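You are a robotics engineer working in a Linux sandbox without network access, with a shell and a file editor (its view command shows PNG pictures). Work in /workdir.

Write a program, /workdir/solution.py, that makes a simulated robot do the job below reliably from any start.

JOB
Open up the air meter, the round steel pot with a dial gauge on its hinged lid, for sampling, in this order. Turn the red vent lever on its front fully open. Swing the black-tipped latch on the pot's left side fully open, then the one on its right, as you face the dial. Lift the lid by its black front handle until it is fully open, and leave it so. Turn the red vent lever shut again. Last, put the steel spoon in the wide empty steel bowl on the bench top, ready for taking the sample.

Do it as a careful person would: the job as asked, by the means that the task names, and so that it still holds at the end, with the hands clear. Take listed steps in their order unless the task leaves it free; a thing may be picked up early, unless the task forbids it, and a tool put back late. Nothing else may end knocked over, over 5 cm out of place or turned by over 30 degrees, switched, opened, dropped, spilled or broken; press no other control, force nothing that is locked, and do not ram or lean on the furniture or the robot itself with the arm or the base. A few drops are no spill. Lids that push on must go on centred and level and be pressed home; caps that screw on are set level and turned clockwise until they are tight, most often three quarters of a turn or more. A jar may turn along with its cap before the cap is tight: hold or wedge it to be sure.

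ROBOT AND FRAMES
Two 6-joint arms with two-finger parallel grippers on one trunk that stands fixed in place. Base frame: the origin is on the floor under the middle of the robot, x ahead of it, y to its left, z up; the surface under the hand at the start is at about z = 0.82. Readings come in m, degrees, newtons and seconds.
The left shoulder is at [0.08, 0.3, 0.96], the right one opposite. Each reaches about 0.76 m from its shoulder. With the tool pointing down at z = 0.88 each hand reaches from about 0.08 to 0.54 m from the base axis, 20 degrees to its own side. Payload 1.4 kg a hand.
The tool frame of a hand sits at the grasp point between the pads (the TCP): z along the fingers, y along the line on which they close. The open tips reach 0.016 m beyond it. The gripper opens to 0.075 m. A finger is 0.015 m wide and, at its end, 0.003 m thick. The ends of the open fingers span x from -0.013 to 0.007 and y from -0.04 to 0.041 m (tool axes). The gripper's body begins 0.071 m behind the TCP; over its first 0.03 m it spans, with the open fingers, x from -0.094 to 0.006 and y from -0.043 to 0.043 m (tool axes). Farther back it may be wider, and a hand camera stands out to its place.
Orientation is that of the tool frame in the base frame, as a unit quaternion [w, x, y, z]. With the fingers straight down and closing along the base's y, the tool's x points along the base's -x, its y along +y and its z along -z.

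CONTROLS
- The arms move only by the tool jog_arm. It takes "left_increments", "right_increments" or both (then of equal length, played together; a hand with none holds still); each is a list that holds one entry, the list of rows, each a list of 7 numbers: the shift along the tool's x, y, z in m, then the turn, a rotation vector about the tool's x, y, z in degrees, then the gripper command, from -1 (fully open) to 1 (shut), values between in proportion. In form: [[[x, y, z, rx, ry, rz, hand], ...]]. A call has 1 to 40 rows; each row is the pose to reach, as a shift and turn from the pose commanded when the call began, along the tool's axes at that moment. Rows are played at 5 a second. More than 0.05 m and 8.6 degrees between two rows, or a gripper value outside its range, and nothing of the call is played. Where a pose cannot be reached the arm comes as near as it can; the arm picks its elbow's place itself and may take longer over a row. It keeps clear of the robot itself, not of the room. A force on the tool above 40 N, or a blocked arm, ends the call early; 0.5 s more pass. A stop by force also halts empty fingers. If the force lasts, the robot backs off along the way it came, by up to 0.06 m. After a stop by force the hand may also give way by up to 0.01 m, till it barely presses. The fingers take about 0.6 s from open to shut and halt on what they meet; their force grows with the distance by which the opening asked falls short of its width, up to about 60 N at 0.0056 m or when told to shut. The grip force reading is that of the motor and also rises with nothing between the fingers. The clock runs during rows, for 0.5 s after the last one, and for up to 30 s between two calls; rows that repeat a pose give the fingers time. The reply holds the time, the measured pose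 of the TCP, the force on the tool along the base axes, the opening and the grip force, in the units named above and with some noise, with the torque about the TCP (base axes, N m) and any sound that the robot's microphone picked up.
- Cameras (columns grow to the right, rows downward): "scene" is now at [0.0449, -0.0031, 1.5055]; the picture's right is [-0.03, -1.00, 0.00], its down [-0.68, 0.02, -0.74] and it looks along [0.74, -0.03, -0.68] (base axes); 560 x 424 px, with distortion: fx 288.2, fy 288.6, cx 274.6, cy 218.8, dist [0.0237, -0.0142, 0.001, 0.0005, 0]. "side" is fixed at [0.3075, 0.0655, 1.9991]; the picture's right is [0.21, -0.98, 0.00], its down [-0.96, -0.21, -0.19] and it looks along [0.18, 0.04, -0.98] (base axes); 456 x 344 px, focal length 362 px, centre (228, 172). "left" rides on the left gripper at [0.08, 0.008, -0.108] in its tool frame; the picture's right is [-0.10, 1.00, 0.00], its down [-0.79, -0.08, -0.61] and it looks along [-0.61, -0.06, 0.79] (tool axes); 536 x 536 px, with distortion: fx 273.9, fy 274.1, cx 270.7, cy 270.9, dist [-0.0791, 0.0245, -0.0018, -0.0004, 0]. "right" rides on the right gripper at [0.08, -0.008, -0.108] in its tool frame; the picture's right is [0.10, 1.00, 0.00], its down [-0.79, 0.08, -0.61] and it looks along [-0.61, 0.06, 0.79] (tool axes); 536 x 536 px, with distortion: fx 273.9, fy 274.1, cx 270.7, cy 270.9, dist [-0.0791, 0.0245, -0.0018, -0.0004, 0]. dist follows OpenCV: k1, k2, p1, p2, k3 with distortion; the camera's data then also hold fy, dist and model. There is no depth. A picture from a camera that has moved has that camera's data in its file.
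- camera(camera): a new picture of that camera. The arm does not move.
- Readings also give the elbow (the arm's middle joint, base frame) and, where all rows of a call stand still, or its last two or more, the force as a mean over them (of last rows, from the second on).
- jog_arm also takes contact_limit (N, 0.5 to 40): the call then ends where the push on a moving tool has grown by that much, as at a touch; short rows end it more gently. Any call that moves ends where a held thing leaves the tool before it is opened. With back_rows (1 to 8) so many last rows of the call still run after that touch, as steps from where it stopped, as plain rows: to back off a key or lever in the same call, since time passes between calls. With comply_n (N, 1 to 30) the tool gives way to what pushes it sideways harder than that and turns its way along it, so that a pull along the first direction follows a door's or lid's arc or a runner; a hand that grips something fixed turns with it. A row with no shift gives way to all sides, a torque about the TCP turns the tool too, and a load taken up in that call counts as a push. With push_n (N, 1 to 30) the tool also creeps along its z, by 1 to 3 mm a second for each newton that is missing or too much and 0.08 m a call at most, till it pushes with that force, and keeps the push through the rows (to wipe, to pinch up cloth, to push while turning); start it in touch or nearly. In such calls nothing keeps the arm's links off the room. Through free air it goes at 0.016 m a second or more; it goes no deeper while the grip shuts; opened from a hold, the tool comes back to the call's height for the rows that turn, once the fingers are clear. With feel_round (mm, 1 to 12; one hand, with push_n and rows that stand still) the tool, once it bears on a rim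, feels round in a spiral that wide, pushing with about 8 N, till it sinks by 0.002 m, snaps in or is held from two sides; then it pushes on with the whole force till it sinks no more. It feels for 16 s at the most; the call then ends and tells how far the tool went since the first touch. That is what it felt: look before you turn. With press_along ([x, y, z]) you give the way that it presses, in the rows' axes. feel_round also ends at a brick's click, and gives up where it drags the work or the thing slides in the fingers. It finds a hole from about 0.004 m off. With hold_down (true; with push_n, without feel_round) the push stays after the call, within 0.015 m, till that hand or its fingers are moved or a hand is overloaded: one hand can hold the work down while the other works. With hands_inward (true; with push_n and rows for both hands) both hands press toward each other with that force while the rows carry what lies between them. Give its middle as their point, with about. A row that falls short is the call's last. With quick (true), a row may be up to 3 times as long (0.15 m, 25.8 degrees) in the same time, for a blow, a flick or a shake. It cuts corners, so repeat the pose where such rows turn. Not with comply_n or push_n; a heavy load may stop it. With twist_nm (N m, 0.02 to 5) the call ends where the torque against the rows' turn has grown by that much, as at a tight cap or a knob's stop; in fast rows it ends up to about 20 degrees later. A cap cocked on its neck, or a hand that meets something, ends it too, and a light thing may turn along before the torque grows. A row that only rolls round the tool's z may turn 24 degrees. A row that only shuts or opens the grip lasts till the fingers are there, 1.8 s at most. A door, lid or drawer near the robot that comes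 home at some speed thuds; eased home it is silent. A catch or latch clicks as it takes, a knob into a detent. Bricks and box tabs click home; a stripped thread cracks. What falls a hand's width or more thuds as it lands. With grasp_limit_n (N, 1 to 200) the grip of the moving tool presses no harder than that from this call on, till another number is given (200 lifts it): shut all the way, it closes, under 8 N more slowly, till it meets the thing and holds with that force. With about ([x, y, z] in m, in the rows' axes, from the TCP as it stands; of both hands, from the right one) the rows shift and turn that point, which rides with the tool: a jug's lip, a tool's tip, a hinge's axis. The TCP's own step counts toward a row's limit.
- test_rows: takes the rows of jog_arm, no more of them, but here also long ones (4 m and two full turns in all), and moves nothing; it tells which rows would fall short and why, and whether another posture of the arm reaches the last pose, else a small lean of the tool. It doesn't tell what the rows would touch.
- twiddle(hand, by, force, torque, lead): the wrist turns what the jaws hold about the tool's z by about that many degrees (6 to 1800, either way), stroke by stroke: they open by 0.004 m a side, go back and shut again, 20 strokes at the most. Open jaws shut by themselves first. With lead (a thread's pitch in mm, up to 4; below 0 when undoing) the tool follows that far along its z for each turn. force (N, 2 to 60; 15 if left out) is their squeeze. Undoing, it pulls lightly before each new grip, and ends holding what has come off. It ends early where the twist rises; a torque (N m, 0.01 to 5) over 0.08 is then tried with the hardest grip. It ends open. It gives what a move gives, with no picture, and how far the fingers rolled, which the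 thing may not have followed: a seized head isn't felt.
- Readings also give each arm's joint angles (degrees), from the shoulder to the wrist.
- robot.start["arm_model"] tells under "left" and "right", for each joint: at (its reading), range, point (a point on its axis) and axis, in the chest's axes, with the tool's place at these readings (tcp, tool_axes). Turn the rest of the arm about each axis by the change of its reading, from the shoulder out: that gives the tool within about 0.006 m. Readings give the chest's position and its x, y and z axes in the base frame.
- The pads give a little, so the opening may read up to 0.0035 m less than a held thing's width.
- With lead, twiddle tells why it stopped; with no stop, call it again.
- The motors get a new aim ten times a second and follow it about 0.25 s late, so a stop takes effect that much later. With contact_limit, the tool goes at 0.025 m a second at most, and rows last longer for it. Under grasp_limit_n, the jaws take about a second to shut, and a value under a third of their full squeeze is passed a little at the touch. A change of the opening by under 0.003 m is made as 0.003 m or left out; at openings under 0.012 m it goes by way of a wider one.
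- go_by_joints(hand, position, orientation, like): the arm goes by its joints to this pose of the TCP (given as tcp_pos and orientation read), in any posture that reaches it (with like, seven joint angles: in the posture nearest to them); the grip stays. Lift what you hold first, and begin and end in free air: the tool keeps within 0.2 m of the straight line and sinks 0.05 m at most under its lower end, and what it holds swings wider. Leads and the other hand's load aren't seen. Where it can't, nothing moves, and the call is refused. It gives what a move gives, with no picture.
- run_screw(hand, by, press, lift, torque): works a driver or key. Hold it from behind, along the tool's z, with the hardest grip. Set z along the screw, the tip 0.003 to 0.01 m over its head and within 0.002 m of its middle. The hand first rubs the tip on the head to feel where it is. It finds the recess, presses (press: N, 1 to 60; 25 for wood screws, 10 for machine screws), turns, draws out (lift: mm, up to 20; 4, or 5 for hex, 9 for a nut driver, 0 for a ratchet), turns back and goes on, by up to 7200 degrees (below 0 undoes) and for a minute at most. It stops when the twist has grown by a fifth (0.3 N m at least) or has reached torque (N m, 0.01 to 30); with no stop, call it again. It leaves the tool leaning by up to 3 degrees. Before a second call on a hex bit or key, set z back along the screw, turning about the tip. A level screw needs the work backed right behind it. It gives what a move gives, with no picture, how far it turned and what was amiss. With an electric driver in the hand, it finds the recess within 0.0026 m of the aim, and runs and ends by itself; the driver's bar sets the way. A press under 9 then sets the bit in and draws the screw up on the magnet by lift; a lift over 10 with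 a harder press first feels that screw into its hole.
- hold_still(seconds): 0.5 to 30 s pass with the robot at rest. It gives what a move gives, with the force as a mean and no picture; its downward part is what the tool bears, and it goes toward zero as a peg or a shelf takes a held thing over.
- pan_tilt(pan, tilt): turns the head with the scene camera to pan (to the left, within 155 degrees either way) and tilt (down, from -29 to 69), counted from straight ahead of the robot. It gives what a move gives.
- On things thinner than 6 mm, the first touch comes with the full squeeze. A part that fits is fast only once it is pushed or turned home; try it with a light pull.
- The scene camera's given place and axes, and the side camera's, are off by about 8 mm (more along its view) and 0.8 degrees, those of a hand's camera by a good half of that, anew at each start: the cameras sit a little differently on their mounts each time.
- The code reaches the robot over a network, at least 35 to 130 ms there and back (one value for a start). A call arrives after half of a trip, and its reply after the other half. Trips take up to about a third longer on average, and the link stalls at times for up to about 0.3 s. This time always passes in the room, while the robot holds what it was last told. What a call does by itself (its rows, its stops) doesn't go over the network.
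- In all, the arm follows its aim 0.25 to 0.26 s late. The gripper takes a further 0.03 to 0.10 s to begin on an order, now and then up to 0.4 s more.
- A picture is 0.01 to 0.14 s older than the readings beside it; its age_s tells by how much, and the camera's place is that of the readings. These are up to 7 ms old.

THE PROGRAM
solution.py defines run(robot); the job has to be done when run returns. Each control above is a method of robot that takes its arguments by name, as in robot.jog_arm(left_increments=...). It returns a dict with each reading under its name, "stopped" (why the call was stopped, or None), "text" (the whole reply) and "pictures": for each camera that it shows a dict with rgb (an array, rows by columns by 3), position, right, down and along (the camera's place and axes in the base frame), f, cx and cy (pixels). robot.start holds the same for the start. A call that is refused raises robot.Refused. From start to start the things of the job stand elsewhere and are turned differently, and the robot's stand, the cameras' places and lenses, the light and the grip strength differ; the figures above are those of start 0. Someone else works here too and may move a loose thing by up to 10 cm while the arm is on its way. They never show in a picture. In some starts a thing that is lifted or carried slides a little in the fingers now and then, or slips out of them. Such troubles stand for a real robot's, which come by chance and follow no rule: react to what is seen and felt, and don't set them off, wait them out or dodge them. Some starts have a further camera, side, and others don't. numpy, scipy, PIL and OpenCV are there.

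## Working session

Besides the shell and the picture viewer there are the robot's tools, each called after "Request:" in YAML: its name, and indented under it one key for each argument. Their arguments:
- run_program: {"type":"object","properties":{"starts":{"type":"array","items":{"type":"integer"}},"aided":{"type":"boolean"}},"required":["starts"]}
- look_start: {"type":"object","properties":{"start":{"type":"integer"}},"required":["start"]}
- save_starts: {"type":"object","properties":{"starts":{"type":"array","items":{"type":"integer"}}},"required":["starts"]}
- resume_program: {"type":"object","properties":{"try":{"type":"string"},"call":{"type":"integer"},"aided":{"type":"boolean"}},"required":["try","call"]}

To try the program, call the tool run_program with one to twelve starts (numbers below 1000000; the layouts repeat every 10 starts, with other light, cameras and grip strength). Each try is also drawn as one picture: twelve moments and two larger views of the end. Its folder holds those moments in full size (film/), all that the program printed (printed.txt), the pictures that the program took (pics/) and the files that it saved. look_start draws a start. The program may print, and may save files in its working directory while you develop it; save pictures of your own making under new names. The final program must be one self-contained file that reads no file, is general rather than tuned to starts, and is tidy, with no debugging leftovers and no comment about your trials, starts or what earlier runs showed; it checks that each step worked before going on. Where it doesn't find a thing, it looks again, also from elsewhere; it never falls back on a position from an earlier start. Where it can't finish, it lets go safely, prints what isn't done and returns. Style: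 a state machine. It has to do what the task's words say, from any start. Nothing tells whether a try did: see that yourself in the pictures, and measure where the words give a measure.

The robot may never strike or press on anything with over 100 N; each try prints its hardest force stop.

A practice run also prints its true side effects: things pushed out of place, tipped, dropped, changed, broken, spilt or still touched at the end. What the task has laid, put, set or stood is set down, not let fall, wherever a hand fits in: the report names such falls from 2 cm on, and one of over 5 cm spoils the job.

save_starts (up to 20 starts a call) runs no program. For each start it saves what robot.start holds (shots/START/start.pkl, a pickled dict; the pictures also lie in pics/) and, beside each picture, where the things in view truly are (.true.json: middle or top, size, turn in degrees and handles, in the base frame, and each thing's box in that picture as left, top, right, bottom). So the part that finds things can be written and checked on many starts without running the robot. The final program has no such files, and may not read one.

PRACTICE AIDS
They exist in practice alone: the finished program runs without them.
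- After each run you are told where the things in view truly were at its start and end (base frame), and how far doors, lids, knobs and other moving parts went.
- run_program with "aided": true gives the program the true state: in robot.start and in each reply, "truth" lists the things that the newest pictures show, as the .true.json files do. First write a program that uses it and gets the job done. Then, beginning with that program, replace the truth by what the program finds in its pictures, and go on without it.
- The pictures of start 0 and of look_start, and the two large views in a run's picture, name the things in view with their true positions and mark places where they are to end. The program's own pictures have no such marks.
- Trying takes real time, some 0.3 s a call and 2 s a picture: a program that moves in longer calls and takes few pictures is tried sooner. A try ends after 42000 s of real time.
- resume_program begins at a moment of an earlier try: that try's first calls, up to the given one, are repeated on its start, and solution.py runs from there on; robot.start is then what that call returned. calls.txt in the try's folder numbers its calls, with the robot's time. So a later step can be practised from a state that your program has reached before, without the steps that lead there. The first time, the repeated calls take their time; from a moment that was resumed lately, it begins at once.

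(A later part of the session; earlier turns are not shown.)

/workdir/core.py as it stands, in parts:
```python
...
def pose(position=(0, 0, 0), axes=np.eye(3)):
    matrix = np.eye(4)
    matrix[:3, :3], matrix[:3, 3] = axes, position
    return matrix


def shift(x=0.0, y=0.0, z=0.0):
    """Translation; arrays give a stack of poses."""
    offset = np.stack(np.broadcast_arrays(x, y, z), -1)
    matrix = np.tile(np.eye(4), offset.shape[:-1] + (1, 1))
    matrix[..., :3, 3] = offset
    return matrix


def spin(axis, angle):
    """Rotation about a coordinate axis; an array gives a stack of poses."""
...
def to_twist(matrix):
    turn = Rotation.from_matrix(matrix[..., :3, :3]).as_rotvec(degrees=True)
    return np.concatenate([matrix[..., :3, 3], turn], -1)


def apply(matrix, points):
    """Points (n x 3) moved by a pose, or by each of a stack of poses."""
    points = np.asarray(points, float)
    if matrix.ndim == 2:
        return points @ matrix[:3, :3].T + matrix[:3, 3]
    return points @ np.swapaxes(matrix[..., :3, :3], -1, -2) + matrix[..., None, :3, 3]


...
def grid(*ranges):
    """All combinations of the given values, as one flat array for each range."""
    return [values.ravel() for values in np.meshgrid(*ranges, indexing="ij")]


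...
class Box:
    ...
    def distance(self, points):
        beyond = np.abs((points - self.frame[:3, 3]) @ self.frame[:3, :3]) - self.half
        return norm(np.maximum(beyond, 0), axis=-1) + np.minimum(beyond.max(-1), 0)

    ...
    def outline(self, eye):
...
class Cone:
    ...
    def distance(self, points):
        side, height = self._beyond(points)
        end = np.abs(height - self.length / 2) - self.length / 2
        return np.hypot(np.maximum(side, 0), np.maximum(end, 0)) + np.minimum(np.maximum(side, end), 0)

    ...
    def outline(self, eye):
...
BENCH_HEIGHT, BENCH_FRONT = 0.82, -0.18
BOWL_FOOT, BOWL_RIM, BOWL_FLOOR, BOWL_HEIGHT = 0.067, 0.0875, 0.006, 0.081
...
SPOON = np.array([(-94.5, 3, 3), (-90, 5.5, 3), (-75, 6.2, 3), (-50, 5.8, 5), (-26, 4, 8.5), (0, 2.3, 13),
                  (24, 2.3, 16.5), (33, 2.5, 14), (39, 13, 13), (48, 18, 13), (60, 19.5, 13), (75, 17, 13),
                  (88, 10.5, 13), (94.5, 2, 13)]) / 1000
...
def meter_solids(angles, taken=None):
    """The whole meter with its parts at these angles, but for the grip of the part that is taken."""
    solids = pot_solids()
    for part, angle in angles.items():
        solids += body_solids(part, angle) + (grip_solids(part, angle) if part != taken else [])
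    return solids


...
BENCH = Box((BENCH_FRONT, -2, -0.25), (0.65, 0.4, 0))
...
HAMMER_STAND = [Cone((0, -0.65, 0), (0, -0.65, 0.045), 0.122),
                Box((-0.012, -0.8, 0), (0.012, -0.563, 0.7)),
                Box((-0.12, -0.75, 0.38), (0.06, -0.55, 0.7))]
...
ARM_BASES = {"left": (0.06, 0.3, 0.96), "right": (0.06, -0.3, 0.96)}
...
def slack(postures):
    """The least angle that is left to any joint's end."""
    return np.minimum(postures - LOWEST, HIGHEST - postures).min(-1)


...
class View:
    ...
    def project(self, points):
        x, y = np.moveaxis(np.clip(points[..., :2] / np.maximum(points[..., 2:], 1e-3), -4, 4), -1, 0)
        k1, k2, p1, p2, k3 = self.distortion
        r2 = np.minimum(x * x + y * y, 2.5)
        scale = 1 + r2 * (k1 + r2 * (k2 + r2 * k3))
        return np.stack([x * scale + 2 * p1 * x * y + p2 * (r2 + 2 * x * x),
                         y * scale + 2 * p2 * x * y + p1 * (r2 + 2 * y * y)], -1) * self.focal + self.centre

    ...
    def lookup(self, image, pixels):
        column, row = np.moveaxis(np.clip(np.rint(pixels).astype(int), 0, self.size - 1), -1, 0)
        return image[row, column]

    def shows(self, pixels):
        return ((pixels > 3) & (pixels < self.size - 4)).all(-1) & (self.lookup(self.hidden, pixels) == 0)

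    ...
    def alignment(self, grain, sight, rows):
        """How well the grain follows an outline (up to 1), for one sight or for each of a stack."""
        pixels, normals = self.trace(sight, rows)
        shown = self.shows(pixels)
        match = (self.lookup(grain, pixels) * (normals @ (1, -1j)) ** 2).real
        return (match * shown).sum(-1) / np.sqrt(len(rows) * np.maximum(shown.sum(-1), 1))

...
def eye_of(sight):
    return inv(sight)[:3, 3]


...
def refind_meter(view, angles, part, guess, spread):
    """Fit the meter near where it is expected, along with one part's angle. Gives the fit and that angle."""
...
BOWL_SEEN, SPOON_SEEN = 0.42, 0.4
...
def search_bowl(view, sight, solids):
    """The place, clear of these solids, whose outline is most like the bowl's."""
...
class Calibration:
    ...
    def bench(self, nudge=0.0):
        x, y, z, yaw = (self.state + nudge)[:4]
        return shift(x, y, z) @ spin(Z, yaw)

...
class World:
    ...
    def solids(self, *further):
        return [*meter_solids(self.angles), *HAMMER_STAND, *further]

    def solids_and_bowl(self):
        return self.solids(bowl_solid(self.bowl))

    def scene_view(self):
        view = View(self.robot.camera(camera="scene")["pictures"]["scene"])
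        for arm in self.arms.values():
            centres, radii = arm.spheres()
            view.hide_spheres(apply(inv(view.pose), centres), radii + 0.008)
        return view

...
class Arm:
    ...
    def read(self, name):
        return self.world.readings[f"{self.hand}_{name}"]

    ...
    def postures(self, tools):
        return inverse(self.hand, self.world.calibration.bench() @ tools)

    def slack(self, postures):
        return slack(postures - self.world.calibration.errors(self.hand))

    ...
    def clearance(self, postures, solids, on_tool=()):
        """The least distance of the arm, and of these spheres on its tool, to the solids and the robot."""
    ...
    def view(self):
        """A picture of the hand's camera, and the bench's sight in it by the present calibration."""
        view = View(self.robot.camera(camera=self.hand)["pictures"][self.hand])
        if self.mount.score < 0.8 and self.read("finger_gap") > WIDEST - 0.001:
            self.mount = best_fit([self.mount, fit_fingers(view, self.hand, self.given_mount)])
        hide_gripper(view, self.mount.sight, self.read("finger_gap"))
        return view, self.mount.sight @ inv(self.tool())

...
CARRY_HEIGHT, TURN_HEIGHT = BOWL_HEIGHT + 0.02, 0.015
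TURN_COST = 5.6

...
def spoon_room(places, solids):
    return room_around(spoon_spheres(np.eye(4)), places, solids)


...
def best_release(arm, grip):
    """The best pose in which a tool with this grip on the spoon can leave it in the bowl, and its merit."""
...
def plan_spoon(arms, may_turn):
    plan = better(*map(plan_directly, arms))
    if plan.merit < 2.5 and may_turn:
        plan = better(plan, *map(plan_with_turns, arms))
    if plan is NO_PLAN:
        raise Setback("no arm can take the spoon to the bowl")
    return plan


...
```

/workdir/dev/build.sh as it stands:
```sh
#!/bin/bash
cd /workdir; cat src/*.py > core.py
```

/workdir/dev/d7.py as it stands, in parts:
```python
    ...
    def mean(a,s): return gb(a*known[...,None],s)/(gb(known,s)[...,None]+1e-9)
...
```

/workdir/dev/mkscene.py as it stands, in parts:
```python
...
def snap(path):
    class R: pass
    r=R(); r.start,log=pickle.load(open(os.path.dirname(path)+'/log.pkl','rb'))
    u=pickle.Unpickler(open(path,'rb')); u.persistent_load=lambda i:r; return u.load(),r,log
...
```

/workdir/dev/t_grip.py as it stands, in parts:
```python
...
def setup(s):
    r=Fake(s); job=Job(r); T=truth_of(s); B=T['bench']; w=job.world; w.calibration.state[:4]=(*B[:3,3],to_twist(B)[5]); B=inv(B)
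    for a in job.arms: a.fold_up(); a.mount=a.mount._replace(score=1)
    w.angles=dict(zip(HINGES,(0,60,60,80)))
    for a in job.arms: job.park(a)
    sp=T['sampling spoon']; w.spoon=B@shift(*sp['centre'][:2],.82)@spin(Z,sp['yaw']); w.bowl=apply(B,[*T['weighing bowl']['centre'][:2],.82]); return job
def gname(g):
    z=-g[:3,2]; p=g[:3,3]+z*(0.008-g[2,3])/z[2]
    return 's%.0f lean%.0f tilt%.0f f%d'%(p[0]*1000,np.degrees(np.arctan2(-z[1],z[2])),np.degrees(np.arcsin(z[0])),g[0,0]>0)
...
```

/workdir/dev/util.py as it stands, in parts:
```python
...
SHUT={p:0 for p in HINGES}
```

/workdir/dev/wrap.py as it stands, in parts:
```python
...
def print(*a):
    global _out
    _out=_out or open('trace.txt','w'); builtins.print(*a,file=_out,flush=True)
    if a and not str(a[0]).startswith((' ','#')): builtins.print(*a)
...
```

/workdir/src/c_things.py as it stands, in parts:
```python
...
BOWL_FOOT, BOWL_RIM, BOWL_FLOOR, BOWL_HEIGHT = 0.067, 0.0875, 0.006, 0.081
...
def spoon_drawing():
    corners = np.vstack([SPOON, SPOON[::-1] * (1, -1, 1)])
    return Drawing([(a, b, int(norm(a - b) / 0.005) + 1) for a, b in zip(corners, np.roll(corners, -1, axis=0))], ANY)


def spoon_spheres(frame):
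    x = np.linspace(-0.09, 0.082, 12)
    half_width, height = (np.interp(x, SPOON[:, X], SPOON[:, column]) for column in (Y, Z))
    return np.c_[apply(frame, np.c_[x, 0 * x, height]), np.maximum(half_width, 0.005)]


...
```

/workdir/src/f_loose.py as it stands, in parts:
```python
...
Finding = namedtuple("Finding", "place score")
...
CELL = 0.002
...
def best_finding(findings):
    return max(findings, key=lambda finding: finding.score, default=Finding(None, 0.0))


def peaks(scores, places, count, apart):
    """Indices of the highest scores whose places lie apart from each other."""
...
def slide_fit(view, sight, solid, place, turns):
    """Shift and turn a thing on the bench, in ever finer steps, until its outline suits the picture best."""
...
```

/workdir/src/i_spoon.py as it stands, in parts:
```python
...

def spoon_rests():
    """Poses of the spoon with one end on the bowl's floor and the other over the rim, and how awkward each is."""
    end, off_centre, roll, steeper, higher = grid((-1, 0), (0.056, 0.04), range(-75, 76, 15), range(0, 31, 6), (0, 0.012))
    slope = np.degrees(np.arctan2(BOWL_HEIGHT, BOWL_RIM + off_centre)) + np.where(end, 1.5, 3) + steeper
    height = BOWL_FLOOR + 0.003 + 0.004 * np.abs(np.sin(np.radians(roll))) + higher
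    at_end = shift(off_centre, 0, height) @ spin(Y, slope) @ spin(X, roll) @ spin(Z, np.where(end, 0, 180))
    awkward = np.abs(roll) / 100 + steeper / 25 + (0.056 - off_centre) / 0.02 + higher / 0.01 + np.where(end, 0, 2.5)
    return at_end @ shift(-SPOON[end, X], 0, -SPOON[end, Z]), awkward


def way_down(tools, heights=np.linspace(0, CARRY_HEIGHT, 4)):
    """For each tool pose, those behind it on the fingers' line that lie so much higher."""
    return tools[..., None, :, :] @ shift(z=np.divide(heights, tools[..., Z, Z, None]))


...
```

```bash
cd /workdir && sed -i 's/^TURN_COST = 5.6/TURN_COST = 6.3/; s/plan.merit < 2.5 and may_turn/plan.merit < 3.5 and may_turn/' src/i_spoon.py && dev/build.sh && cat > dev/t_cover.py <<'E'
from t_grip import *
def short(job,turns=0):
    w=job.world
    try: m,arm,g,pl=plan_spoon(job.arms,turns<4)
    except Setback as e: return 'NONE'
    o=f"{m:.1f} {arm.hand[0]} {gname(g)}"
    if pl is None:
        tool,m=best_release(arm,g); R=tool@inv(g); q=arm.postures(tool)
        return o+f" | sl {np.degrees(np.arcsin(-R[2,0])):.0f} ro {np.degrees(np.arctan2(R[2,1],R[2,2])):.0f} a{arm.clearance(q,w.solids_and_bowl()+[BENCH])*1000:.0f} sp{arm.slack(q):.0f}"
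    o+=f" TURN {to_twist(inv(w.spoon)@pl)[5]:.0f} > "; w.spoon=pl; return o+short(job,turns+1)
def ok(w):
    return spoon_room(w.spoon,w.solids_and_bowl())>0.003 and apply(w.spoon,SPOON[3:])[:,0].min()>BENCH_FRONT+.01 and norm(w.spoon[:2,3]-w.bowl[:2])>0.09 and distance(w.solids(),w.bowl[None])[0]>BOWL_FOOT+.01 and w.bowl[0]>BENCH_FRONT+.07
mode,seed,n=sys.argv[1],int(sys.argv[2]),int(sys.argv[3]); rng=np.random.default_rng(seed)
for i in range(n):
    s=int(rng.choice(eval(sys.argv[4]))); job=setup(s); w=job.world; sp,bw=w.spoon,w.bowl
    while 1:
        w.spoon,w.bowl=sp,bw
        if mode=='new':
            w.spoon=shift(rng.uniform(-.13,-.04),rng.uniform(-.26,-.18))@spin(Z,rng.uniform(0,360)); w.bowl=np.array([rng.uniform(-.095,0),rng.uniform(-.45,-.385),0])
        else:
            d=apply(spin(Z,rng.uniform(0,360)),[rng.uniform(.04,.1),0,0])
            if mode=='spoon': w.spoon=pose(d)@sp@spin(Z,rng.uniform(-20,20))
            else: w.bowl=bw+d
        if ok(w): break
    far=min(norm((apply(w.calibration.bench(),w.bowl)-b)[:2]) for b in ARM_BASES.values())
    print(s,(w.spoon[:2,3]*1000).round(),'%.0f'%to_twist(w.spoon)[5],(w.bowl[:2]*1000).round(),'%.3f'%far,short(job),flush=True)
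E
cd dev; export OMP_NUM_THREADS=1 OPENBLAS_NUM_THREADS=1; cp ../core.py /tmp/core_cov.py; (python t_cover.py new 0 24 '[3]' > ../tmp/c1.txt 2>&1; python t_cover.py bowl 0 10 '[3,4]' > ../tmp/c4.txt 2>&1) & (python t_cover.py spoon 0 40 '[0,1,2,3,4,5,6,7,8,9]' > ../tmp/c2.txt 2>&1; python t_cover.py bowl 0 30 '[0,1,2,5,6,7,8,9]' > ../tmp/c3.txt 2>&1;  python t_cover.py new 1 30 '[0,2,6]' > ../tmp/c5.txt 2>&1) & sleep 560; cat ../tmp/c1.txt
```

```text
3 [ -73. -238.] 15 [ -93. -397.] 0.671 4.1 l s-39 lean-12 tilt-45 f0 | sl 31 ro -45 a31 sp21
3 [ -57. -260.] -51 [ -92. -403.] 0.676 4.2 l s-60 lean0 tilt-36 f0 | sl 37 ro 60 a36 sp16
3 [ -95. -180.] -7 [ -30. -408.] 0.725 3.7 l s-61 lean0 tilt-45 f0 | sl 37 ro 75 a21 sp13
3 [ -68. -229.] 49 [ -26. -416.] 0.733 3.2 l s-16 lean-25 tilt-14 f0 TURN -15 > 3.9 l s-33 lean-12 tilt-27 f1 | sl 43 ro -75 a26 sp29
3 [-102. -221.] -40 [  -6. -427.] 0.756 2.5 l s-16 lean-12 tilt-27 f0 TURN 75 > 3.2 l s-54 lean-12 tilt-14 f1 | sl 37 ro -75 a26 sp33
3 [ -79. -234.] -146 [ -63. -425.] 0.712 3.9 l s-14 lean25 tilt14 f1 | sl 61 ro 0 a23 sp35
3 [ -50. -242.] -136 [ -87. -396.] 0.675 3.6 l s12 lean40 tilt14 f1 | sl 49 ro -30 a15 sp36
3 [ -59. -241.] -44 [ -89. -428.] 0.696 4.1 l s-61 lean0 tilt-45 f0 | sl 37 ro 75 a42 sp16
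3 [-116. -224.] -73 [ -73. -447.] 0.721 3.6 l s-16 lean12 tilt-14 f0 TURN 45 > 4.1 l s-61 lean0 tilt-45 f0 | sl 37 ro -75 a42 sp15
3 [ -94. -244.] 33 [ -40. -431.] 0.733 3.8 l s-33 lean-12 tilt-27 f1 | sl 43 ro -75 a26 sp29
3 [ -70. -244.] -21 [ -60. -443.] 0.727 3.7 l s-61 lean0 tilt-45 f0 | sl 37 ro 75 a42 sp16
3 [ -73. -186.] 159 [  -4. -418.] 0.751 2.2 l s11 lean-12 tilt27 f1 TURN -45 > 3.0 l s-32 lean-12 tilt27 f1 | sl 61 ro -15 a13 sp18
3 [ -92. -210.] -2 [  -5. -420.] 0.752 2.8 l s-16 lean-12 tilt-27 f0 TURN 45 > 3.3 l s-54 lean-12 tilt-14 f1 | sl 43 ro -75 a25 sp29
3 [ -62. -220.] -169 [ -20. -423.] 0.743 2.4 l s10 lean0 tilt36 f1 TURN -75 > 3.5 l s-32 lean-12 tilt27 f1 | sl 61 ro -0 a15 sp22
3 [ -64. -203.] -24 [ -84. -403.] 0.682 4.3 l s-39 lean0 tilt-45 f0 | sl 31 ro -60 a28 sp20
3 [ -47. -183.] 5 [ -13. -386.] 0.724 3.6 l s-61 lean0 tilt-45 f0 | sl 37 ro -75 a42 sp9
3 [ -44. -248.] -10 [ -10. -397.] 0.733 3.5 l s-61 lean0 tilt-45 f0 | sl 37 ro -75 a42 sp8
3 [ -87. -241.] -71 [  -7. -433.] 0.759 2.0 l s-16 lean12 tilt-27 f0 TURN 15 > 2.6 l s-16 lean-12 tilt-27 f0 TURN 90 > 3.4 l s-55 lean-12 tilt-27 f1 | sl 37 ro -75 a42 sp31
3 [ -81. -225.] -25 [ -91. -402.] 0.677 4.2 l s-60 lean0 tilt-36 f0 | sl 37 ro 60 a36 sp16
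3 [ -84. -186.] 24 [ -15. -446.] 0.762 2.4 l s-16 lean-25 tilt-27 f0 TURN 15 > 3.2 l s-54 lean-12 tilt-14 f1 | sl 37 ro -75 a26 sp29
3 [ -99. -226.] -12 [ -42. -433.] 0.734 3.4 l s-61 lean0 tilt-45 f0 | sl 37 ro 75 a39 sp14
3 [-108. -189.] 81 [ -83. -431.] 0.703 4.4 l s-14 lean-25 tilt14 f1 | sl 61 ro -0 a23 sp40
3 [ -77. -216.] -69 [ -42. -431.] 0.732 3.0 l s-16 lean12 tilt-27 f0 TURN 30 > 3.6 l s-61 lean0 tilt-45 f0 | sl 37 ro 75 a39 sp14
3 [ -93. -195.] -134 [  -4. -426.] 0.757 2.0 l s-14 lean12 tilt27 f1 | sl 61 ro 0 a11 sp19
```

```bash
cd /workdir; sleep 200; for f in c2 c3 c5; do echo $f $(wc -l < tmp/$f.txt); grep -vE '\] 0\.[0-9]+ (5\.|4\.[3-9])' tmp/$f.txt; done; echo; cat tmp/c4.txt
```

```text
c2 40
2 [  33. -198.] -9 [  -2. -387.] 0.519 3.2 r s-61 lean12 tilt-45 f0 | sl 37 ro 15 a70 sp41
4 [  -5. -320.] -179 [ -45. -447.] 0.741 1.1 l s8 lean40 tilt36 f1 TURN 45 > 3.4 l s-14 lean25 tilt14 f1 | sl 61 ro 15 a15 sp23
4 [ -68. -181.] 170 [ -45. -447.] 0.741 2.6 l s9 lean-12 tilt36 f1 TURN -60 > 3.7 l s-32 lean-12 tilt27 f1 | sl 61 ro -0 a15 sp23
3 [ -32. -235.] -169 [ -93. -445.] 0.705 2.4 l s9 lean12 tilt36 f1 TURN 15 > 4.0 l s-14 lean25 tilt27 f1 | sl 49 ro -15 a16 sp29
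4 [ -49. -166.] -178 [ -45. -447.] 0.741 2.3 l s9 lean-12 tilt36 f1 TURN -60 > 3.7 l s-32 lean-12 tilt27 f1 | sl 61 ro -0 a15 sp23
2 [  24. -185.] -9 [  -2. -387.] 0.519 3.7 r s-39 lean25 tilt-45 f0 | sl 31 ro -0 a51 sp49
4 [ -74. -165.] 176 [ -45. -447.] 0.741 2.7 l s11 lean-12 tilt27 f1 TURN -75 > 3.6 l s-32 lean-12 tilt27 f1 | sl 61 ro -0 a15 sp23
1 [ -14. -308.] 101 [ -93. -445.] 0.427 3.5 r s-19 lean-25 tilt27 f0 TURN 30 > 5.4 r s14 lean-12 tilt0 f1 | sl 31 ro 0 a19 sp66
4 [ -10. -221.] 178 [ -45. -447.] 0.741 NONE
3 [  41. -195.] 168 [ -93. -445.] 0.705 NONE
4 [ -49. -332.] -155 [ -45. -447.] 0.741 2.0 l s12 lean40 tilt14 f1 TURN 15 > 3.4 l s-14 lean25 tilt14 f1 | sl 61 ro 15 a15 sp23
2 [  15. -245.] 27 [  -2. -387.] 0.519 4.0 r s-39 lean-25 tilt-45 f0 | sl 31 ro 0 a51 sp49
4 [ -48. -226.] 170 [ -45. -447.] 0.741 2.3 l s9 lean-12 tilt36 f1 TURN -45 > 3.7 l s-32 lean-12 tilt27 f1 | sl 61 ro -0 a15 sp23
c3 4
c5
bash: tmp/c5.txt: No such file or directory
grep: tmp/c5.txt: No such file or directory
```

```bash
cd /workdir; pkill -f t_cover; sleep 1; pkill -f t_cover; sed -i 's/BENCH_FRONT+.01 and norm/BENCH_FRONT-.0 and norm/; s/w.solids_and_bowl())>0.003/w.solids_and_bowl())>0.0/' dev/t_cover.py; cd dev; export OMP_NUM_THREADS=1 OPENBLAS_NUM_THREADS=1; (timeout 900 python t_cover.py bowl 0 10 '[3,4]' > ../tmp/c4.txt 2>&1 &) ; ( (timeout 400 python t_cover.py bowl 0 30 '[0,1,2,5,6,7,8,9]' > ../tmp/c3.txt 2>&1;  timeout 400 python t_cover.py new 1 30 '[0,2,6]' > ../tmp/c5.txt 2>&1) & ); cd ..; ls runs/011_start2/pics runs/010_start2/pics | grep png; cat dev/mont.py; cat dev/util.py; cat dev/t_loose.py
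```

```text
195_left.png
199_scene.png
203_right.png
206_right.png
217_right.png
223_right.png
229_right.png
232_scene.png
219_right.png
223_right.png
228_right.png
232_scene.png
import sys, cv2, numpy as np
def mont(imgs, cols, out, scale=1.0, labels=None):
    ims=[]
    for i,im in enumerate(imgs):
        if isinstance(im,str): im=cv2.imread(im)
        im=cv2.resize(im,None,fx=scale,fy=scale,interpolation=cv2.INTER_CUBIC if scale>1 else cv2.INTER_AREA)
        if labels is not None: cv2.putText(im,str(labels[i]),(4,16),0,0.55,(0,255,255),2)
        ims.append(im)
    h=max(i.shape[0] for i in ims); w=max(i.shape[1] for i in ims)
    rows=(len(ims)+cols-1)//cols
    M=np.zeros((rows*h,cols*w,3),np.uint8)
    for k,im in enumerate(ims):
        M[k//cols*h:k//cols*h+im.shape[0],k%cols*w:k%cols*w+im.shape[1]]=im
    cv2.imwrite(out,M)
if __name__=='__main__':
    out=sys.argv[1]; cols=int(sys.argv[2]); sc=float(sys.argv[3])
    mont(sys.argv[4:],cols,out,sc,['/'.join(a.split('/')[-3:]).replace('/pics','').replace('.png','') for a in sys.argv[4:]])
import sys; sys.path.insert(0,'/workdir'); sys.path.insert(0,'/workdir/dev')
from core import *
import pickle, json, glob, time
from mont import mont
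np.set_printoptions(precision=3,suppress=True,linewidth=200)
def truth_of(s):
    T={}
    for f in glob.glob(f'/workdir/shots/{s%10}/pics/*.true.json'):
        for t in json.load(open(f))['things']: T[t['name'].replace('air content meter ','')]=t
    p=T['petcock']; c=(np.array(T['left clamp']['pivot'])+T['right clamp']['pivot'])/2
    T['bench']=shift(c[0],c[1],.82)@spin(Z,np.degrees(np.arctan2(p['axis'][1],p['axis'][0])))
    return T
def draw(v,S,T,sc=1,col=(0,255,0),im=None):
    if im is None:
        im=v.rgb[:,:,::-1].astype(np.uint8).copy(); im[cv2.morphologyEx(v.hidden,cv2.MORPH_GRADIENT,np.ones((2,2)))>0]=(255,0,255)
        im=cv2.resize(im,None,fx=sc,fy=sc,interpolation=cv2.INTER_CUBIC)
    if S:
        p=v.trace(T,visible_outline(S,eye_of(T)))[0]; dots(im,p[v.shows(p)],sc,col)
    return im
def dots(im,p,sc=1,col=(0,255,0)):
    for a in p: cv2.circle(im,tuple(np.rint(((a+.5)*sc-.5)*8).astype(int)),7,col,-1,cv2.LINE_AA,3)
def read_pose(d,h):
    w,x,y,z=d[h+'_orientation']; return pose(d[h+'_tcp_pos'],Rotation.from_quat([x,y,z,w]).as_matrix())
SHUT={p:0 for p in HINGES}
from util import *
import core, copy
msg=[]; core.print=lambda *a:msg.append(a[0][12:])
D=[(*d,SHUT) for d in pickle.load(open('../tmp/S.pkl','rb'))]+[(v,g,T,np.array([-.034,-.442,0]),SHUT) for v,g,T in pickle.load(open('../tmp/V.pkl','rb')).values()]
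D+=[(*d,dict(zip(HINGES,(0,60,60,80)))) for d in pickle.load(open('../tmp/R.pkl','rb'))]
top=lambda:(max(msg,key=lambda m:sum(map(float,m.split())),default=''),msg.clear())[0]
for i,(v,S,sp,bw,A) in enumerate(D):
    sol=meter_solids(A)+HAMMER_STAND[:1]
    t=time.time(); b=search_bowl(v,S,sol); t1=time.time(); 
    f=search_spoon(v,S,sol+[bowl_solid(bw)]); t2=time.time(); m1=top()
    g=search_spoon(v,S,[Box((-.12,-.035,0),(.12,.035,.02),sp)]); b2=search_bowl(v,S,sol)
    print(i,'bowl %.2f'%b.score,b.place is not None and ((b.place[:2,3]-bw[:2])*1000).round(),'false %.2f'%b2.score,'| spoon %.2f'%f.score,f.place is not None and (to_twist(inv(sp)@f.place)[[0,1,5]]*(1000,1000,1)).round(),m1,'false %.2f'%g.score,top(),'%.1f %.1fs'%(t1-t,t2-t1))
```

```bash
cd /workdir; python dev/mont.py tmp/m.png 3 0.85 runs/010_start2/pics/{217,223,229}_right.png runs/011_start2/pics/{219,223,228}_right.png
```

```text
(no output)
```

View /workdir/tmp/m.png

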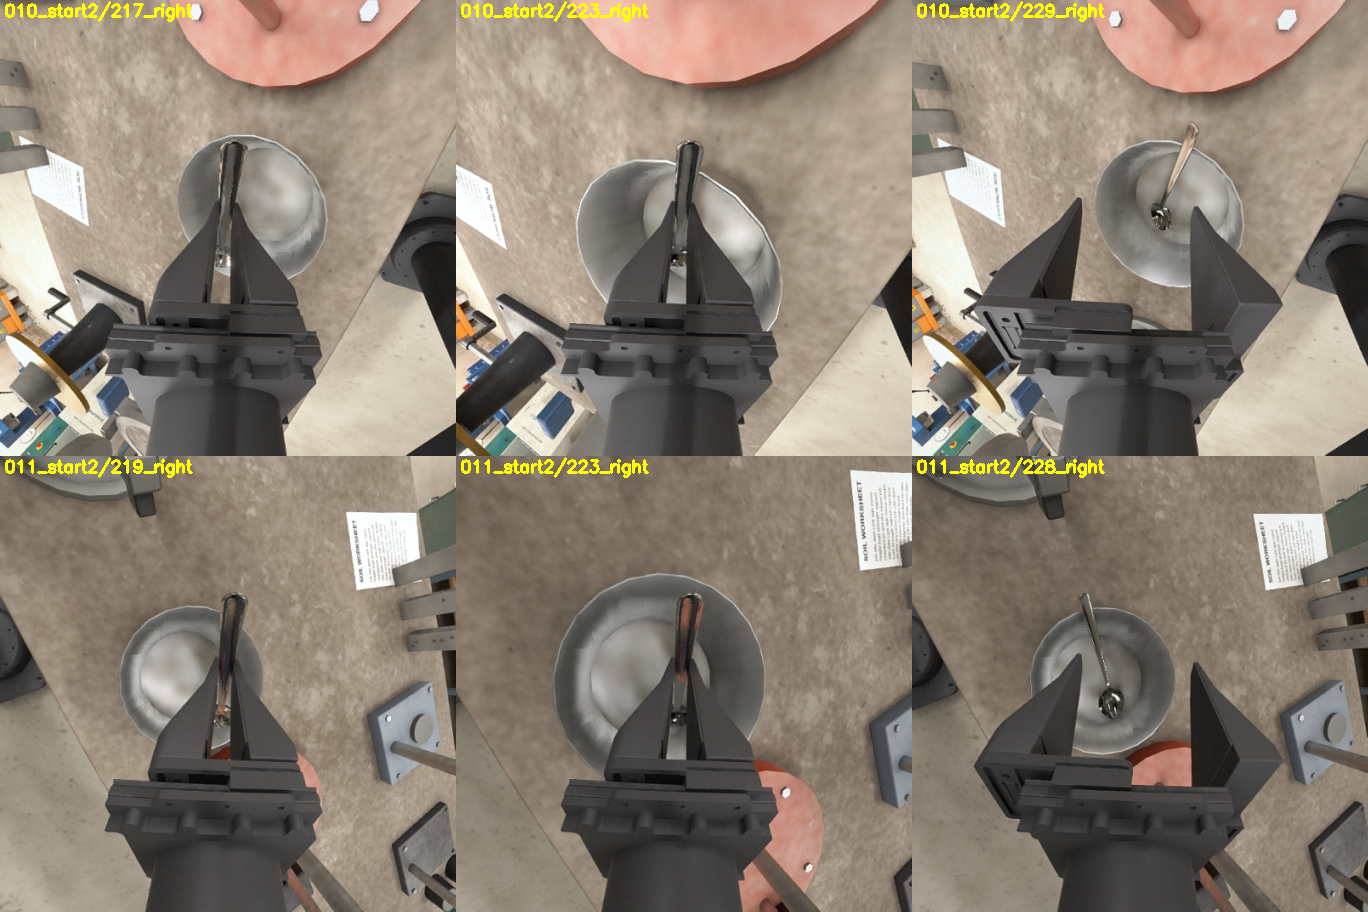

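```bash
cd /workdir; cat dev/mkscene.py; cat dev/replay.py; python - <<'E'
p='src/f_loose.py'; s=open(p).read()
s=s.rstrip('\n')+'''


def search_spoon_in_bowl(view, sight, centre):
    """The pose, leaning from the bowl's floor to its rim, whose outline is most like the spoon's."""
    end, along, across, yaw = grid((-1, 0), np.arange(0.02, 0.07, 0.01), np.arange(-0.04, 0.041, 0.004), range(0, 360, 4))
    places = pose(centre) @ spin(Z, yaw) @ leaning(end, along, across)
    eye = eye_of(sight) - centre
    grain = view.grain(max(0.002 * view.focal[0] / norm(eye), 0.6))
    votes = view.alignment(grain, sight @ places, np.vstack(list(spoon_drawing().outline(eye))))
    return best_finding(slide_fit(view, sight, spoon_drawing(), places[k], np.linspace(-3, 3, 5))
                        for k in peaks(votes, places[:, :3, 3], 4, 0.01))


'''
open(p,'w').write(s)
p='src/c_things.py'; s=open(p).read()
s=s.replace('''def spoon_spheres(frame):''','''def leaning(end, along, across=0.0, steeper=0.0, roll=0.0):
    """Poses of the spoon over the bowl's rim, with its head (end -1) or its handle (0) at this place on the floor."""
    slope = np.degrees(np.arctan2(BOWL_HEIGHT, np.sqrt(BOWL_RIM ** 2 - across ** 2) + along)) + 2 + steeper
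    at_end = shift(along, across, BOWL_FLOOR) @ spin(Y, slope) @ spin(X, roll) @ spin(Z, np.where(end, 0, 180))
    return at_end @ shift(-SPOON[end, X], 0, -SPOON[end, Z])


def spoon_spheres(frame):''')
open(p,'w').write(s)
p='src/i_spoon.py'; s=open(p).read()
a=s.index('def spoon_rests():'); b=s.index('def way_down')
s=s[:a]+'''def spoon_rests():
    """Poses in which the spoon may be let go in the bowl, and how awkward each is. Head down is best."""
    end, along, steeper, roll, higher = grid((-1, 0), (0.056, 0.04), range(0, 31, 6), range(-75, 76, 15), (0, 0.012))
    rests = shift(z=0.003 + 0.004 * np.abs(np.sin(np.radians(roll))) + higher) @ leaning(end, along, 0.0, steeper, roll)
    return rests, np.where(end, 0, 2.5) + (0.056 - along) / 0.02 + steeper / 25 + np.abs(roll) / 100 + higher / 0.01


'''+s[b:]
open(p,'w').write(s)
E
sleep 240; cat tmp/c4.txt; for f in c3 c5; do echo $f $(wc -l < tmp/$f.txt); grep -vE '\] 0\.[0-9]+ (5\.|4\.[3-9])' tmp/$f.txt; done
```

```text
"""collects scene views taken after the meter work into tmp/R.pkl"""
from util import *
import core, os
def snap(path):
    class R: pass
    r=R(); r.start,log=pickle.load(open(os.path.dirname(path)+'/log.pkl','rb'))
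    u=pickle.Unpickler(open(path,'rb')); u.persistent_load=lambda i:r; return u.load(),r,log
if __name__=='__main__':
    out=[]
    for path in sorted(glob.glob('../runs/009*/snap_find_spoon*')):
        job,r,log=snap(path); w=job.world; s=int(path.split('start')[1].split('/')[0])
        w.readings=log[-2][2] if 'left_tcp_pos' in log[-2][2] else log[-3][2]; r.camera=lambda **k:log[-1][2]; v=w.scene_view()
        g=inv(v.pose)@w.calibration.bench(); f,a=refind_meter(v,w.angles,'lid',g,(.012,1.0)); T=truth_of(s); B=inv(T['bench'])
        sp=T['sampling spoon']; sp=B@shift(*sp['centre'][:2],.82)@spin(Z,sp['yaw']); bw=apply(B,[*T['weighing bowl']['centre'][:2],.82])
        print(s,f.score,a,to_twist(f.sight@inv(g)),[read_angle(v,f.sight,w.angles,p) for p in HINGES])
        out.append((v,f.sight,sp,bw))
    pickle.dump(out,open('../tmp/R.pkl','wb')); ims=[]
    for v,S,sp,bw in out:
        c=v.project(apply(S,[0,-.22,.1])).astype(int); cut=lambda im:im[(c[1]-60)*3:(c[1]+60)*3,(c[0]-110)*3:(c[0]+110)*3]
        ims+=[cut(draw(v,[],S,3))]; im=draw(v,meter_solids(w.angles)+[bowl_solid(bw)],S,3); draw(v,[spoon_drawing()],S@sp,3,(0,0,255),im); ims+=[cut(im)]
    mont(ims,2,'../tmp/m.png')
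from util import *
import core
def hand_views(run_):
    """yields (call number, world, arm, truth dict) with the logged picture ready for arm.view()"""
    start,log=pickle.load(open(glob.glob(f'/workdir/runs/{run_}*/log.pkl')[0],'rb'))
    class R: pass
    r=R(); r.start=start; w=World(r); T={}; first=True
    for n,(name,kw,d) in enumerate(log,1):
        if isinstance(d,str): continue
        for t in d.get('truth') or []: T[t['name'].replace('air content meter ','')]=t
        if name!='camera': w.readings=d; continue
        r.camera=lambda **k:d
        if T: w.angles=dict(zip(HINGES,[T[k]['now'] for k in('petcock','left clamp','right clamp','lid')]))
        if kw['camera']=='scene' and first:
            first=False; v=w.scene_view(); b=v.pose@search_meter(v,w.angles).sight; w.calibration.state[:4]=(*b[:2,3],.82,to_twist(b)[5])
        yield n,w,w.arms.get(kw['camera']),T
if __name__=='__main__':
    ims=[]; keep=[int(a) for a in sys.argv[2:]]
    for n,w,arm,T in hand_views(sys.argv[1]):
        if arm is None: continue
        t0=arm.tool(); v,g=arm.view(); sp=(0.005, 1.5) if arm.calibrated else (0.012, 4.0)
        part=min(HINGES,key=lambda p:distance(grip_solids(p,w.angles[p]),(t0@shift(z=.05))[None,:3,3])[0]); tr=w.angles[part]; o=''
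        for b in (0,-3.5,3.5,-12,12):
            e=np.clip(tr+b,0,HINGES[part].travel)
            if b and e==tr: continue
            f,a=refind_meter(v,{**w.angles,part:e},part,g,sp)
            if b==0: f0=f
            o+=' | %+.0f: %.2f %+.1f d%.1f'%(b,f.score,a-tr,norm((inv(f.sight)@arm.mount.sight-(inv(f0.sight)@arm.mount.sight if b else t0))[:3,3])*1000)
        w.calibration.update(arm.hand,arm.reading(),arm.mount.sight,f0); arm.calibrated=True
        print(n,arm.hand[0],part[:5],tr,o)
4 [ -79. -258.] -173 [ -50. -405.] 0.708 3.9 l s-14 lean25 tilt27 f1 | sl 49 ro -15 a16 sp28
4 [ -79. -258.] -173 [  44. -438.] 0.801 NONE
4 [ -79. -258.] -173 [ -65. -385.] 0.684 4.1 l s-14 lean25 tilt27 f1 | sl 49 ro -15 a16 sp40
4 [ -79. -258.] -173 [   2. -438.] 0.770 -0.0 l s10 lean25 tilt27 f1 TURN 45 > 1.1 l s14 lean25 tilt0 f1 TURN 15 > 2.2 l s-33 lean25 tilt-14 f1 | sl 46 ro 75 a24 sp28
3 [ -45. -182.] 176 [ -87. -352.] 0.646 3.5 l s9 lean-12 tilt36 f1 TURN -45 > 4.9 l s11 lean-12 tilt27 f1 | sl 31 ro 15 a12 sp34
4 [ -79. -258.] -173 [  12. -425.] 0.768 0.0 l s10 lean25 tilt27 f1 TURN 45 > 1.1 l s10 lean40 tilt-0 f0 TURN 30 > 2.4 l s-54 lean12 tilt-14 f1 | sl 37 ro 75 a26 sp27
4 [ -79. -258.] -173 [ -39. -404.] 0.716 3.6 l s-14 lean25 tilt27 f1 | sl 55 ro -15 a8 sp34
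3 [ -45. -182.] 176 [ -30. -404.] 0.723 2.6 l s9 lean-12 tilt36 f1 TURN -45 > 3.9 l s-14 lean-12 tilt27 f1 | sl 55 ro 15 a9 sp28
4 [ -79. -258.] -173 [  17. -399.] 0.756 1.9 l s-14 lean25 tilt27 f1 | sl 61 ro -0 a9 sp21
c3 4
c5 1
```

```bash
cd /workdir; cat tmp/c3.txt tmp/c5.txt; pkill -f t_cover; sleep 1; pkill -f t_cover; dev/build.sh; cd dev; timeout -s INT 20 python t_cover.py new 1 30 '[0,2,6]' 2>&1 | tail -22 | cut -c1-150
```

```text
8 [ -96. -242.] -117 [ -98. -403.] 0.425 5.0 r s14 lean25 tilt0 f1 | sl 31 ro -0 a17 sp55
7 [ -72. -241.] -37 [  -5. -436.] 0.516 5.5 r s-16 lean12 tilt-27 f0 | sl 31 ro 15 a26 sp30
7 [ -72. -241.] -37 [ -46. -437.] 0.474 5.5 r s-16 lean12 tilt-27 f0 | sl 31 ro 15 a26 sp30
9 [-125. -243.] 83 [   6. -447.] 0.526 5.4 r s-16 lean-12 tilt-27 f0 | sl 31 ro -15 a26 sp43
2 [ -44. -248.] -18 [ -65. -422.] 0.460 5.5 r s-38 lean12 tilt-27 f0 | sl 31 ro 15 a37 sp23
  File "/workdir/core.py", line 1333, in plan_directly
    plan = better(plan, SpoonPlan(taking[k] + best_release(arm, grips[k])[1], arm, grips[k], None))
                                              ~~~~~~~~~~~~^^^^^^^^^^^^^^^
  File "/workdir/core.py", line 1308, in best_release
    merit = (ease(arm, paths[tried], RELEASE_OPENING) - awkward[kept[tried // len(around)]]
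             ~~~~^^^^^^^^^^^^^^^^^^^^^^^^^^^^^^^^^^^^
  File "/workdir/core.py", line 1279, in ease
    by_arm = arm.clearance(postures[usable], solids + [BENCH]).min(-1)
             ~~~~~~~~~~~~~^^^^^^^^^^^^^^^^^^^^^^^^^^^^^^^^^^^^
  File "/workdir/core.py", line 980, in clearance
    room = np.minimum(distance(solids, apply(inv(self.world.calibration.bench()), centres)),
                      ~~~~~~~~^^^^^^^^^^^^^^^^^^^^^^^^^^^^^^^^^^^^^^^^^^^^^^^^^^^^^^^^^^^^^
  File "/workdir/core.py", line 220, in distance
    return np.min([solid.distance(points) for solid in solids], axis=0)
                   ~~~~~~~~~~~~~~^^^^^^^^
  File "/workdir/core.py", line 117, in distance
    return norm(np.maximum(beyond, 0), axis=-1) + np.minimum(beyond.max(-1), 0)
           ~~~~^^^^^^^^^^^^^^^^^^^^^^^^^^^^^^^^
    return sqrt(add.reduce(s, axis=axis, keepdims=keepdims))
                ~~~~~~~~~~^^^^^^^^^^^^^^^^^^^^^^^^^^^^^^^^^
KeyboardInterrupt
```

```bash
cd /workdir/dev; export OMP_NUM_THREADS=1 OPENBLAS_NUM_THREADS=1; ps aux | grep python | head; timeout -s INT 100 python -X faulthandler t_cover.py new 1 30 '[0,2,6]' 2>&1 | grep -vE '^\s+[~^]' | tail -22 | cut -c1-150
```

```text
agent     3710  0.0  0.0   4320  2628 ?        S    06:46   0:00 grep python
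2 [-123. -192.] -50 [ -12. -419.] 0.513 5.7 r s-12 lean12 tilt-14 f1 | sl 31 ro 15 a33 sp47
0 [-105. -259.] -128 [ -27. -396.] 0.496 5.4 r s12 lean12 tilt14 f1 | sl 31 ro -0 a19 sp68
6 [-111. -209.] -70 [  -3. -440.] 0.520 5.4 r s-13 lean12 tilt0 f1 | sl 37 ro -0 a20 sp48
0 [ -87. -188.] 152 [ -39. -448.] 0.481 5.4 r s12 lean-12 tilt14 f1 | sl 31 ro 0 a19 sp64
2 [ -47. -194.] -41 [ -32. -434.] 0.495 5.5 r s-16 lean25 tilt-27 f0 | sl 31 ro 0 a28 sp27
6 [ -61. -243.] -61 [ -89. -396.] 0.443 4.3 r s-16 lean12 tilt-27 f0 | sl 31 ro 0 a43 sp25
2 [ -96. -235.] -111 [ -78. -424.] 0.448 5.4 r s14 lean12 tilt0 f1 | sl 31 ro -0 a19 sp69
0 [ -96. -202.] -125 [ -54. -394.] 0.469 5.4 r s12 lean12 tilt14 f1 | sl 31 ro -0 a19 sp61
0 [ -57. -233.] -164 [ -76. -385.] 0.448 4.5 r s11 lean12 tilt27 f1 | sl 31 ro -15 a12 sp44
2 [-108. -239.] 26 [ -71. -400.] 0.452 5.6 r s-37 lean0 tilt-14 f0 | sl 31 ro -15 a31 sp17
0 [ -97. -251.] 73 [ -68. -430.] 0.452 4.9 r s-16 lean-25 tilt-14 f0 | sl 31 ro 15 a23 sp16
6 [-102. -214.] -10 [ -21. -399.] 0.509 5.6 r s-16 lean12 tilt-27 f0 | sl 31 ro 15 a26 sp19
6 [ -86. -243.] 48 [ -47. -399.] 0.484 5.5 r s-16 lean-12 tilt-27 f0 | sl 31 ro -15 a26 sp28
6 [ -94. -236.] -55 [ -83. -402.] 0.448 5.3 r s-16 lean12 tilt-27 f0 | sl 31 ro 15 a26 sp18
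6 [ -74. -205.] -172 [ -66. -424.] 0.461 5.0 r s11 lean0 tilt27 f1 | sl 31 ro 0 a13 sp47
0 [ -45. -244.] -4 [ -23. -427.] 0.498 5.4 r s-38 lean0 tilt-27 f0 | sl 31 ro 30 a34 sp25
6 [ -43. -237.] -91 [ -53. -436.] 0.471 5.4 r s-13 lean25 tilt0 f1 | sl 31 ro -15 a22 sp54
2 [ -49. -259.] 109 [  -0. -433.] 0.526 5.0 r s12 lean-25 tilt14 f1 | sl 31 ro 15 a19 sp64
0 [ -75. -196.] -133 [ -61. -401.] 0.462 5.0 r s12 lean12 tilt14 f1 | sl 31 ro -0 a19 sp59
6 [ -52. -201.] -143 [ -68. -399.] 0.463 4.3 r s11 lean12 tilt27 f1 | sl 31 ro -15 a12 sp48
6 [ -75. -257.] 67 [ -31. -413.] 0.497 5.4 r s-16 lean-25 tilt-27 f0 | sl 31 ro -0 a28 sp27
0 [ -65. -238.] 48 [ -91. -439.] 0.430 5.6 r s-37 lean-12 tilt-14 f0 | sl 31 ro -0 a34 sp28
```

```bash
cd /workdir/dev; cat > t_inbowl.py <<'E'
from mkscene import *
core.print=lambda *a:None
def views_of(path):
    job,r,log=snap(path); w=job.world; n0=int(path[:-4].split('_')[-1])
    for n,(name,kw,d) in enumerate(log,1):
        if isinstance(d,str): continue
        if name!='camera': w.readings=d; continue
        if n<=n0: continue
        r.camera=lambda **k:d
        if kw['camera']=='scene':
            v=w.scene_view(); g=inv(v.pose)@w.calibration.bench(); f,a=refind_meter(v,w.angles,'lid',g,(.012,1.0)); S=f.sight
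        else: v,S=w.arms[kw['camera']].view()
        yield n,kw['camera'],w,v,S
if __name__=='__main__':
  for path in sys.argv[1:]:
    o=path.split('/')[-2]
    for n,cam,w,v,S in views_of(path):
        b=search_bowl(v,S,w.solids())
        if b.score>BOWL_SEEN:
            t=time.time(); f=search_spoon_in_bowl(v,S,b.place[:3,3]); o+=f' | {n}{cam[0]} b{b.score:.2f} in {f.score:.2f}'
    print(o,'%.1fs'%(time.time()-t))
E
ls ../runs/010_start2/ ../runs/011_start2; python t_inbowl.py ../runs/010_start2/snap_find_spoon_*.pkl ../runs/011_start2/snap_lay*.pkl; python - <<'E'
from util import *
D=pickle.load(open('../tmp/S.pkl','rb'))
print([round(float(search_spoon_in_bowl(v,S,search_bowl(v,S,meter_solids(SHUT)+HAMMER_STAND[:1]).place[:3,3]).score),2) for v,S,sp,bw in D])
E
```

```text
../runs/010_start2/:
calls.txt
film
film.png
log.pkl
pics
printed.txt
snap_find_spoon_163.pkl
snap_lay_spoon_179.pkl
snap_take_spoon_166.pkl
solution.py
trace.txt

../runs/011_start2:
calls.txt
film
film.png
log.pkl
pics
printed.txt
snap_lay_spoon_179.pkl
solution.py
trace.txt
010_start2 | 166s b0.77 in 0.59 | 170r b0.65 in 0.63 | 172r b0.60 in 0.27 | 182r b0.63 in 0.48 | 188r b0.54 in 0.43 | 193r b0.66 in 0.52 | 196s b0.74 in 0.56 0.8s
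011_start2 | 182r b0.57 in 0.51 | 186r b0.60 in 0.36 | 191r b0.62 in 0.56 | 194s b0.65 in 0.55 0.8s
[0.54, 0.49, 0.42, 0.63, 0.62, 0.38, 0.57, 0.51, 0.37, 0.54, 0.42, 0.49, 0.5, 0.66, 0.69, 0.36, 0.57, 0.47, 0.41, 0.57]
```

```bash
cd /workdir; python - <<'E'
p='src/f_loose.py'; s=open(p).read()
s=s[:s.index('def search_spoon_in_bowl')]+'''def search_spoon_in_bowl(view, sight, centre):
    """The pose, leaning in the bowl, where something of the spoon's shape stands out from the smooth steel."""
    light = np.log(view.rgb + 10)
    detail = cv2.GaussianBlur(light, (0, 0), 0.7) - cv2.GaussianBlur(light, (0, 0), 1.5)
    detail = cv2.GaussianBlur(detail ** 2, (0, 0), 0.8).mean(-1)
    opening = view.project(apply(sight @ pose(centre), np.transpose(grid(*2 * [np.arange(-0.05, 0.05, CELL)], BOWL_HEIGHT))))
    marks = detail / (detail + 8 * np.median(view.lookup(detail, opening)) + 1e-9)

    end, along, across, yaw = grid((-1, 0), np.arange(0.02, 0.07, 0.01), np.arange(-0.04, 0.041, 0.004), range(0, 360, 3))
    places = pose(centre) @ spin(Z, yaw) @ leaning(end, along, across)
    x = np.linspace(-0.09, 0.085, 18)
    half_width, height = (np.interp(x, SPOON[:, X], SPOON[:, column]) for column in (Y, Z))
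    likeness = np.ones(len(places))
    for side in (-1, 1):
        within, beside = (view.project(apply(sight @ places, np.c_[x, side * y, height]))
                          for y in (0.7 * half_width, half_width + 0.012))
        contrast = (view.lookup(marks, within) - view.lookup(marks, beside)) * view.shows(within)
        likeness *= np.maximum(contrast.reshape(-1, 3, 6).mean(-1), 0.02).prod(-1) ** (1 / 6)
    return Finding(places[likeness.argmax()], likeness.max())


'''
open(p,'w').write(s)
E
dev/build.sh; cd dev; python t_inbowl.py ../runs/010_start2/snap_find_spoon_*.pkl ../runs/011_start2/snap_lay*.pkl; python - <<'E'
from util import *
D=pickle.load(open('../tmp/S.pkl','rb'))
print([round(float(search_spoon_in_bowl(v,S,search_bowl(v,S,meter_solids(SHUT)+HAMMER_STAND[:1]).place[:3,3]).score),2) for v,S,sp,bw in D])
E
```

```text
010_start2 | 166s b0.77 in 0.24 | 170r b0.65 in 0.12 | 172r b0.60 in 0.10 | 182r b0.63 in 0.39 | 188r b0.54 in 0.15 | 193r b0.66 in 0.70 | 196s b0.74 in 0.25 0.2s
011_start2 | 182r b0.57 in 0.12 | 186r b0.60 in 0.18 | 191r b0.62 in 0.75 | 194s b0.65 in 0.25 0.2s
[0.19, 0.26, 0.07, 0.22, 0.35, 0.08, 0.4, 0.33, 0.09, 0.47, 0.11, 0.28, 0.08, 0.3, 0.29, 0.12, 0.27, 0.32, 0.09, 0.42]
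```

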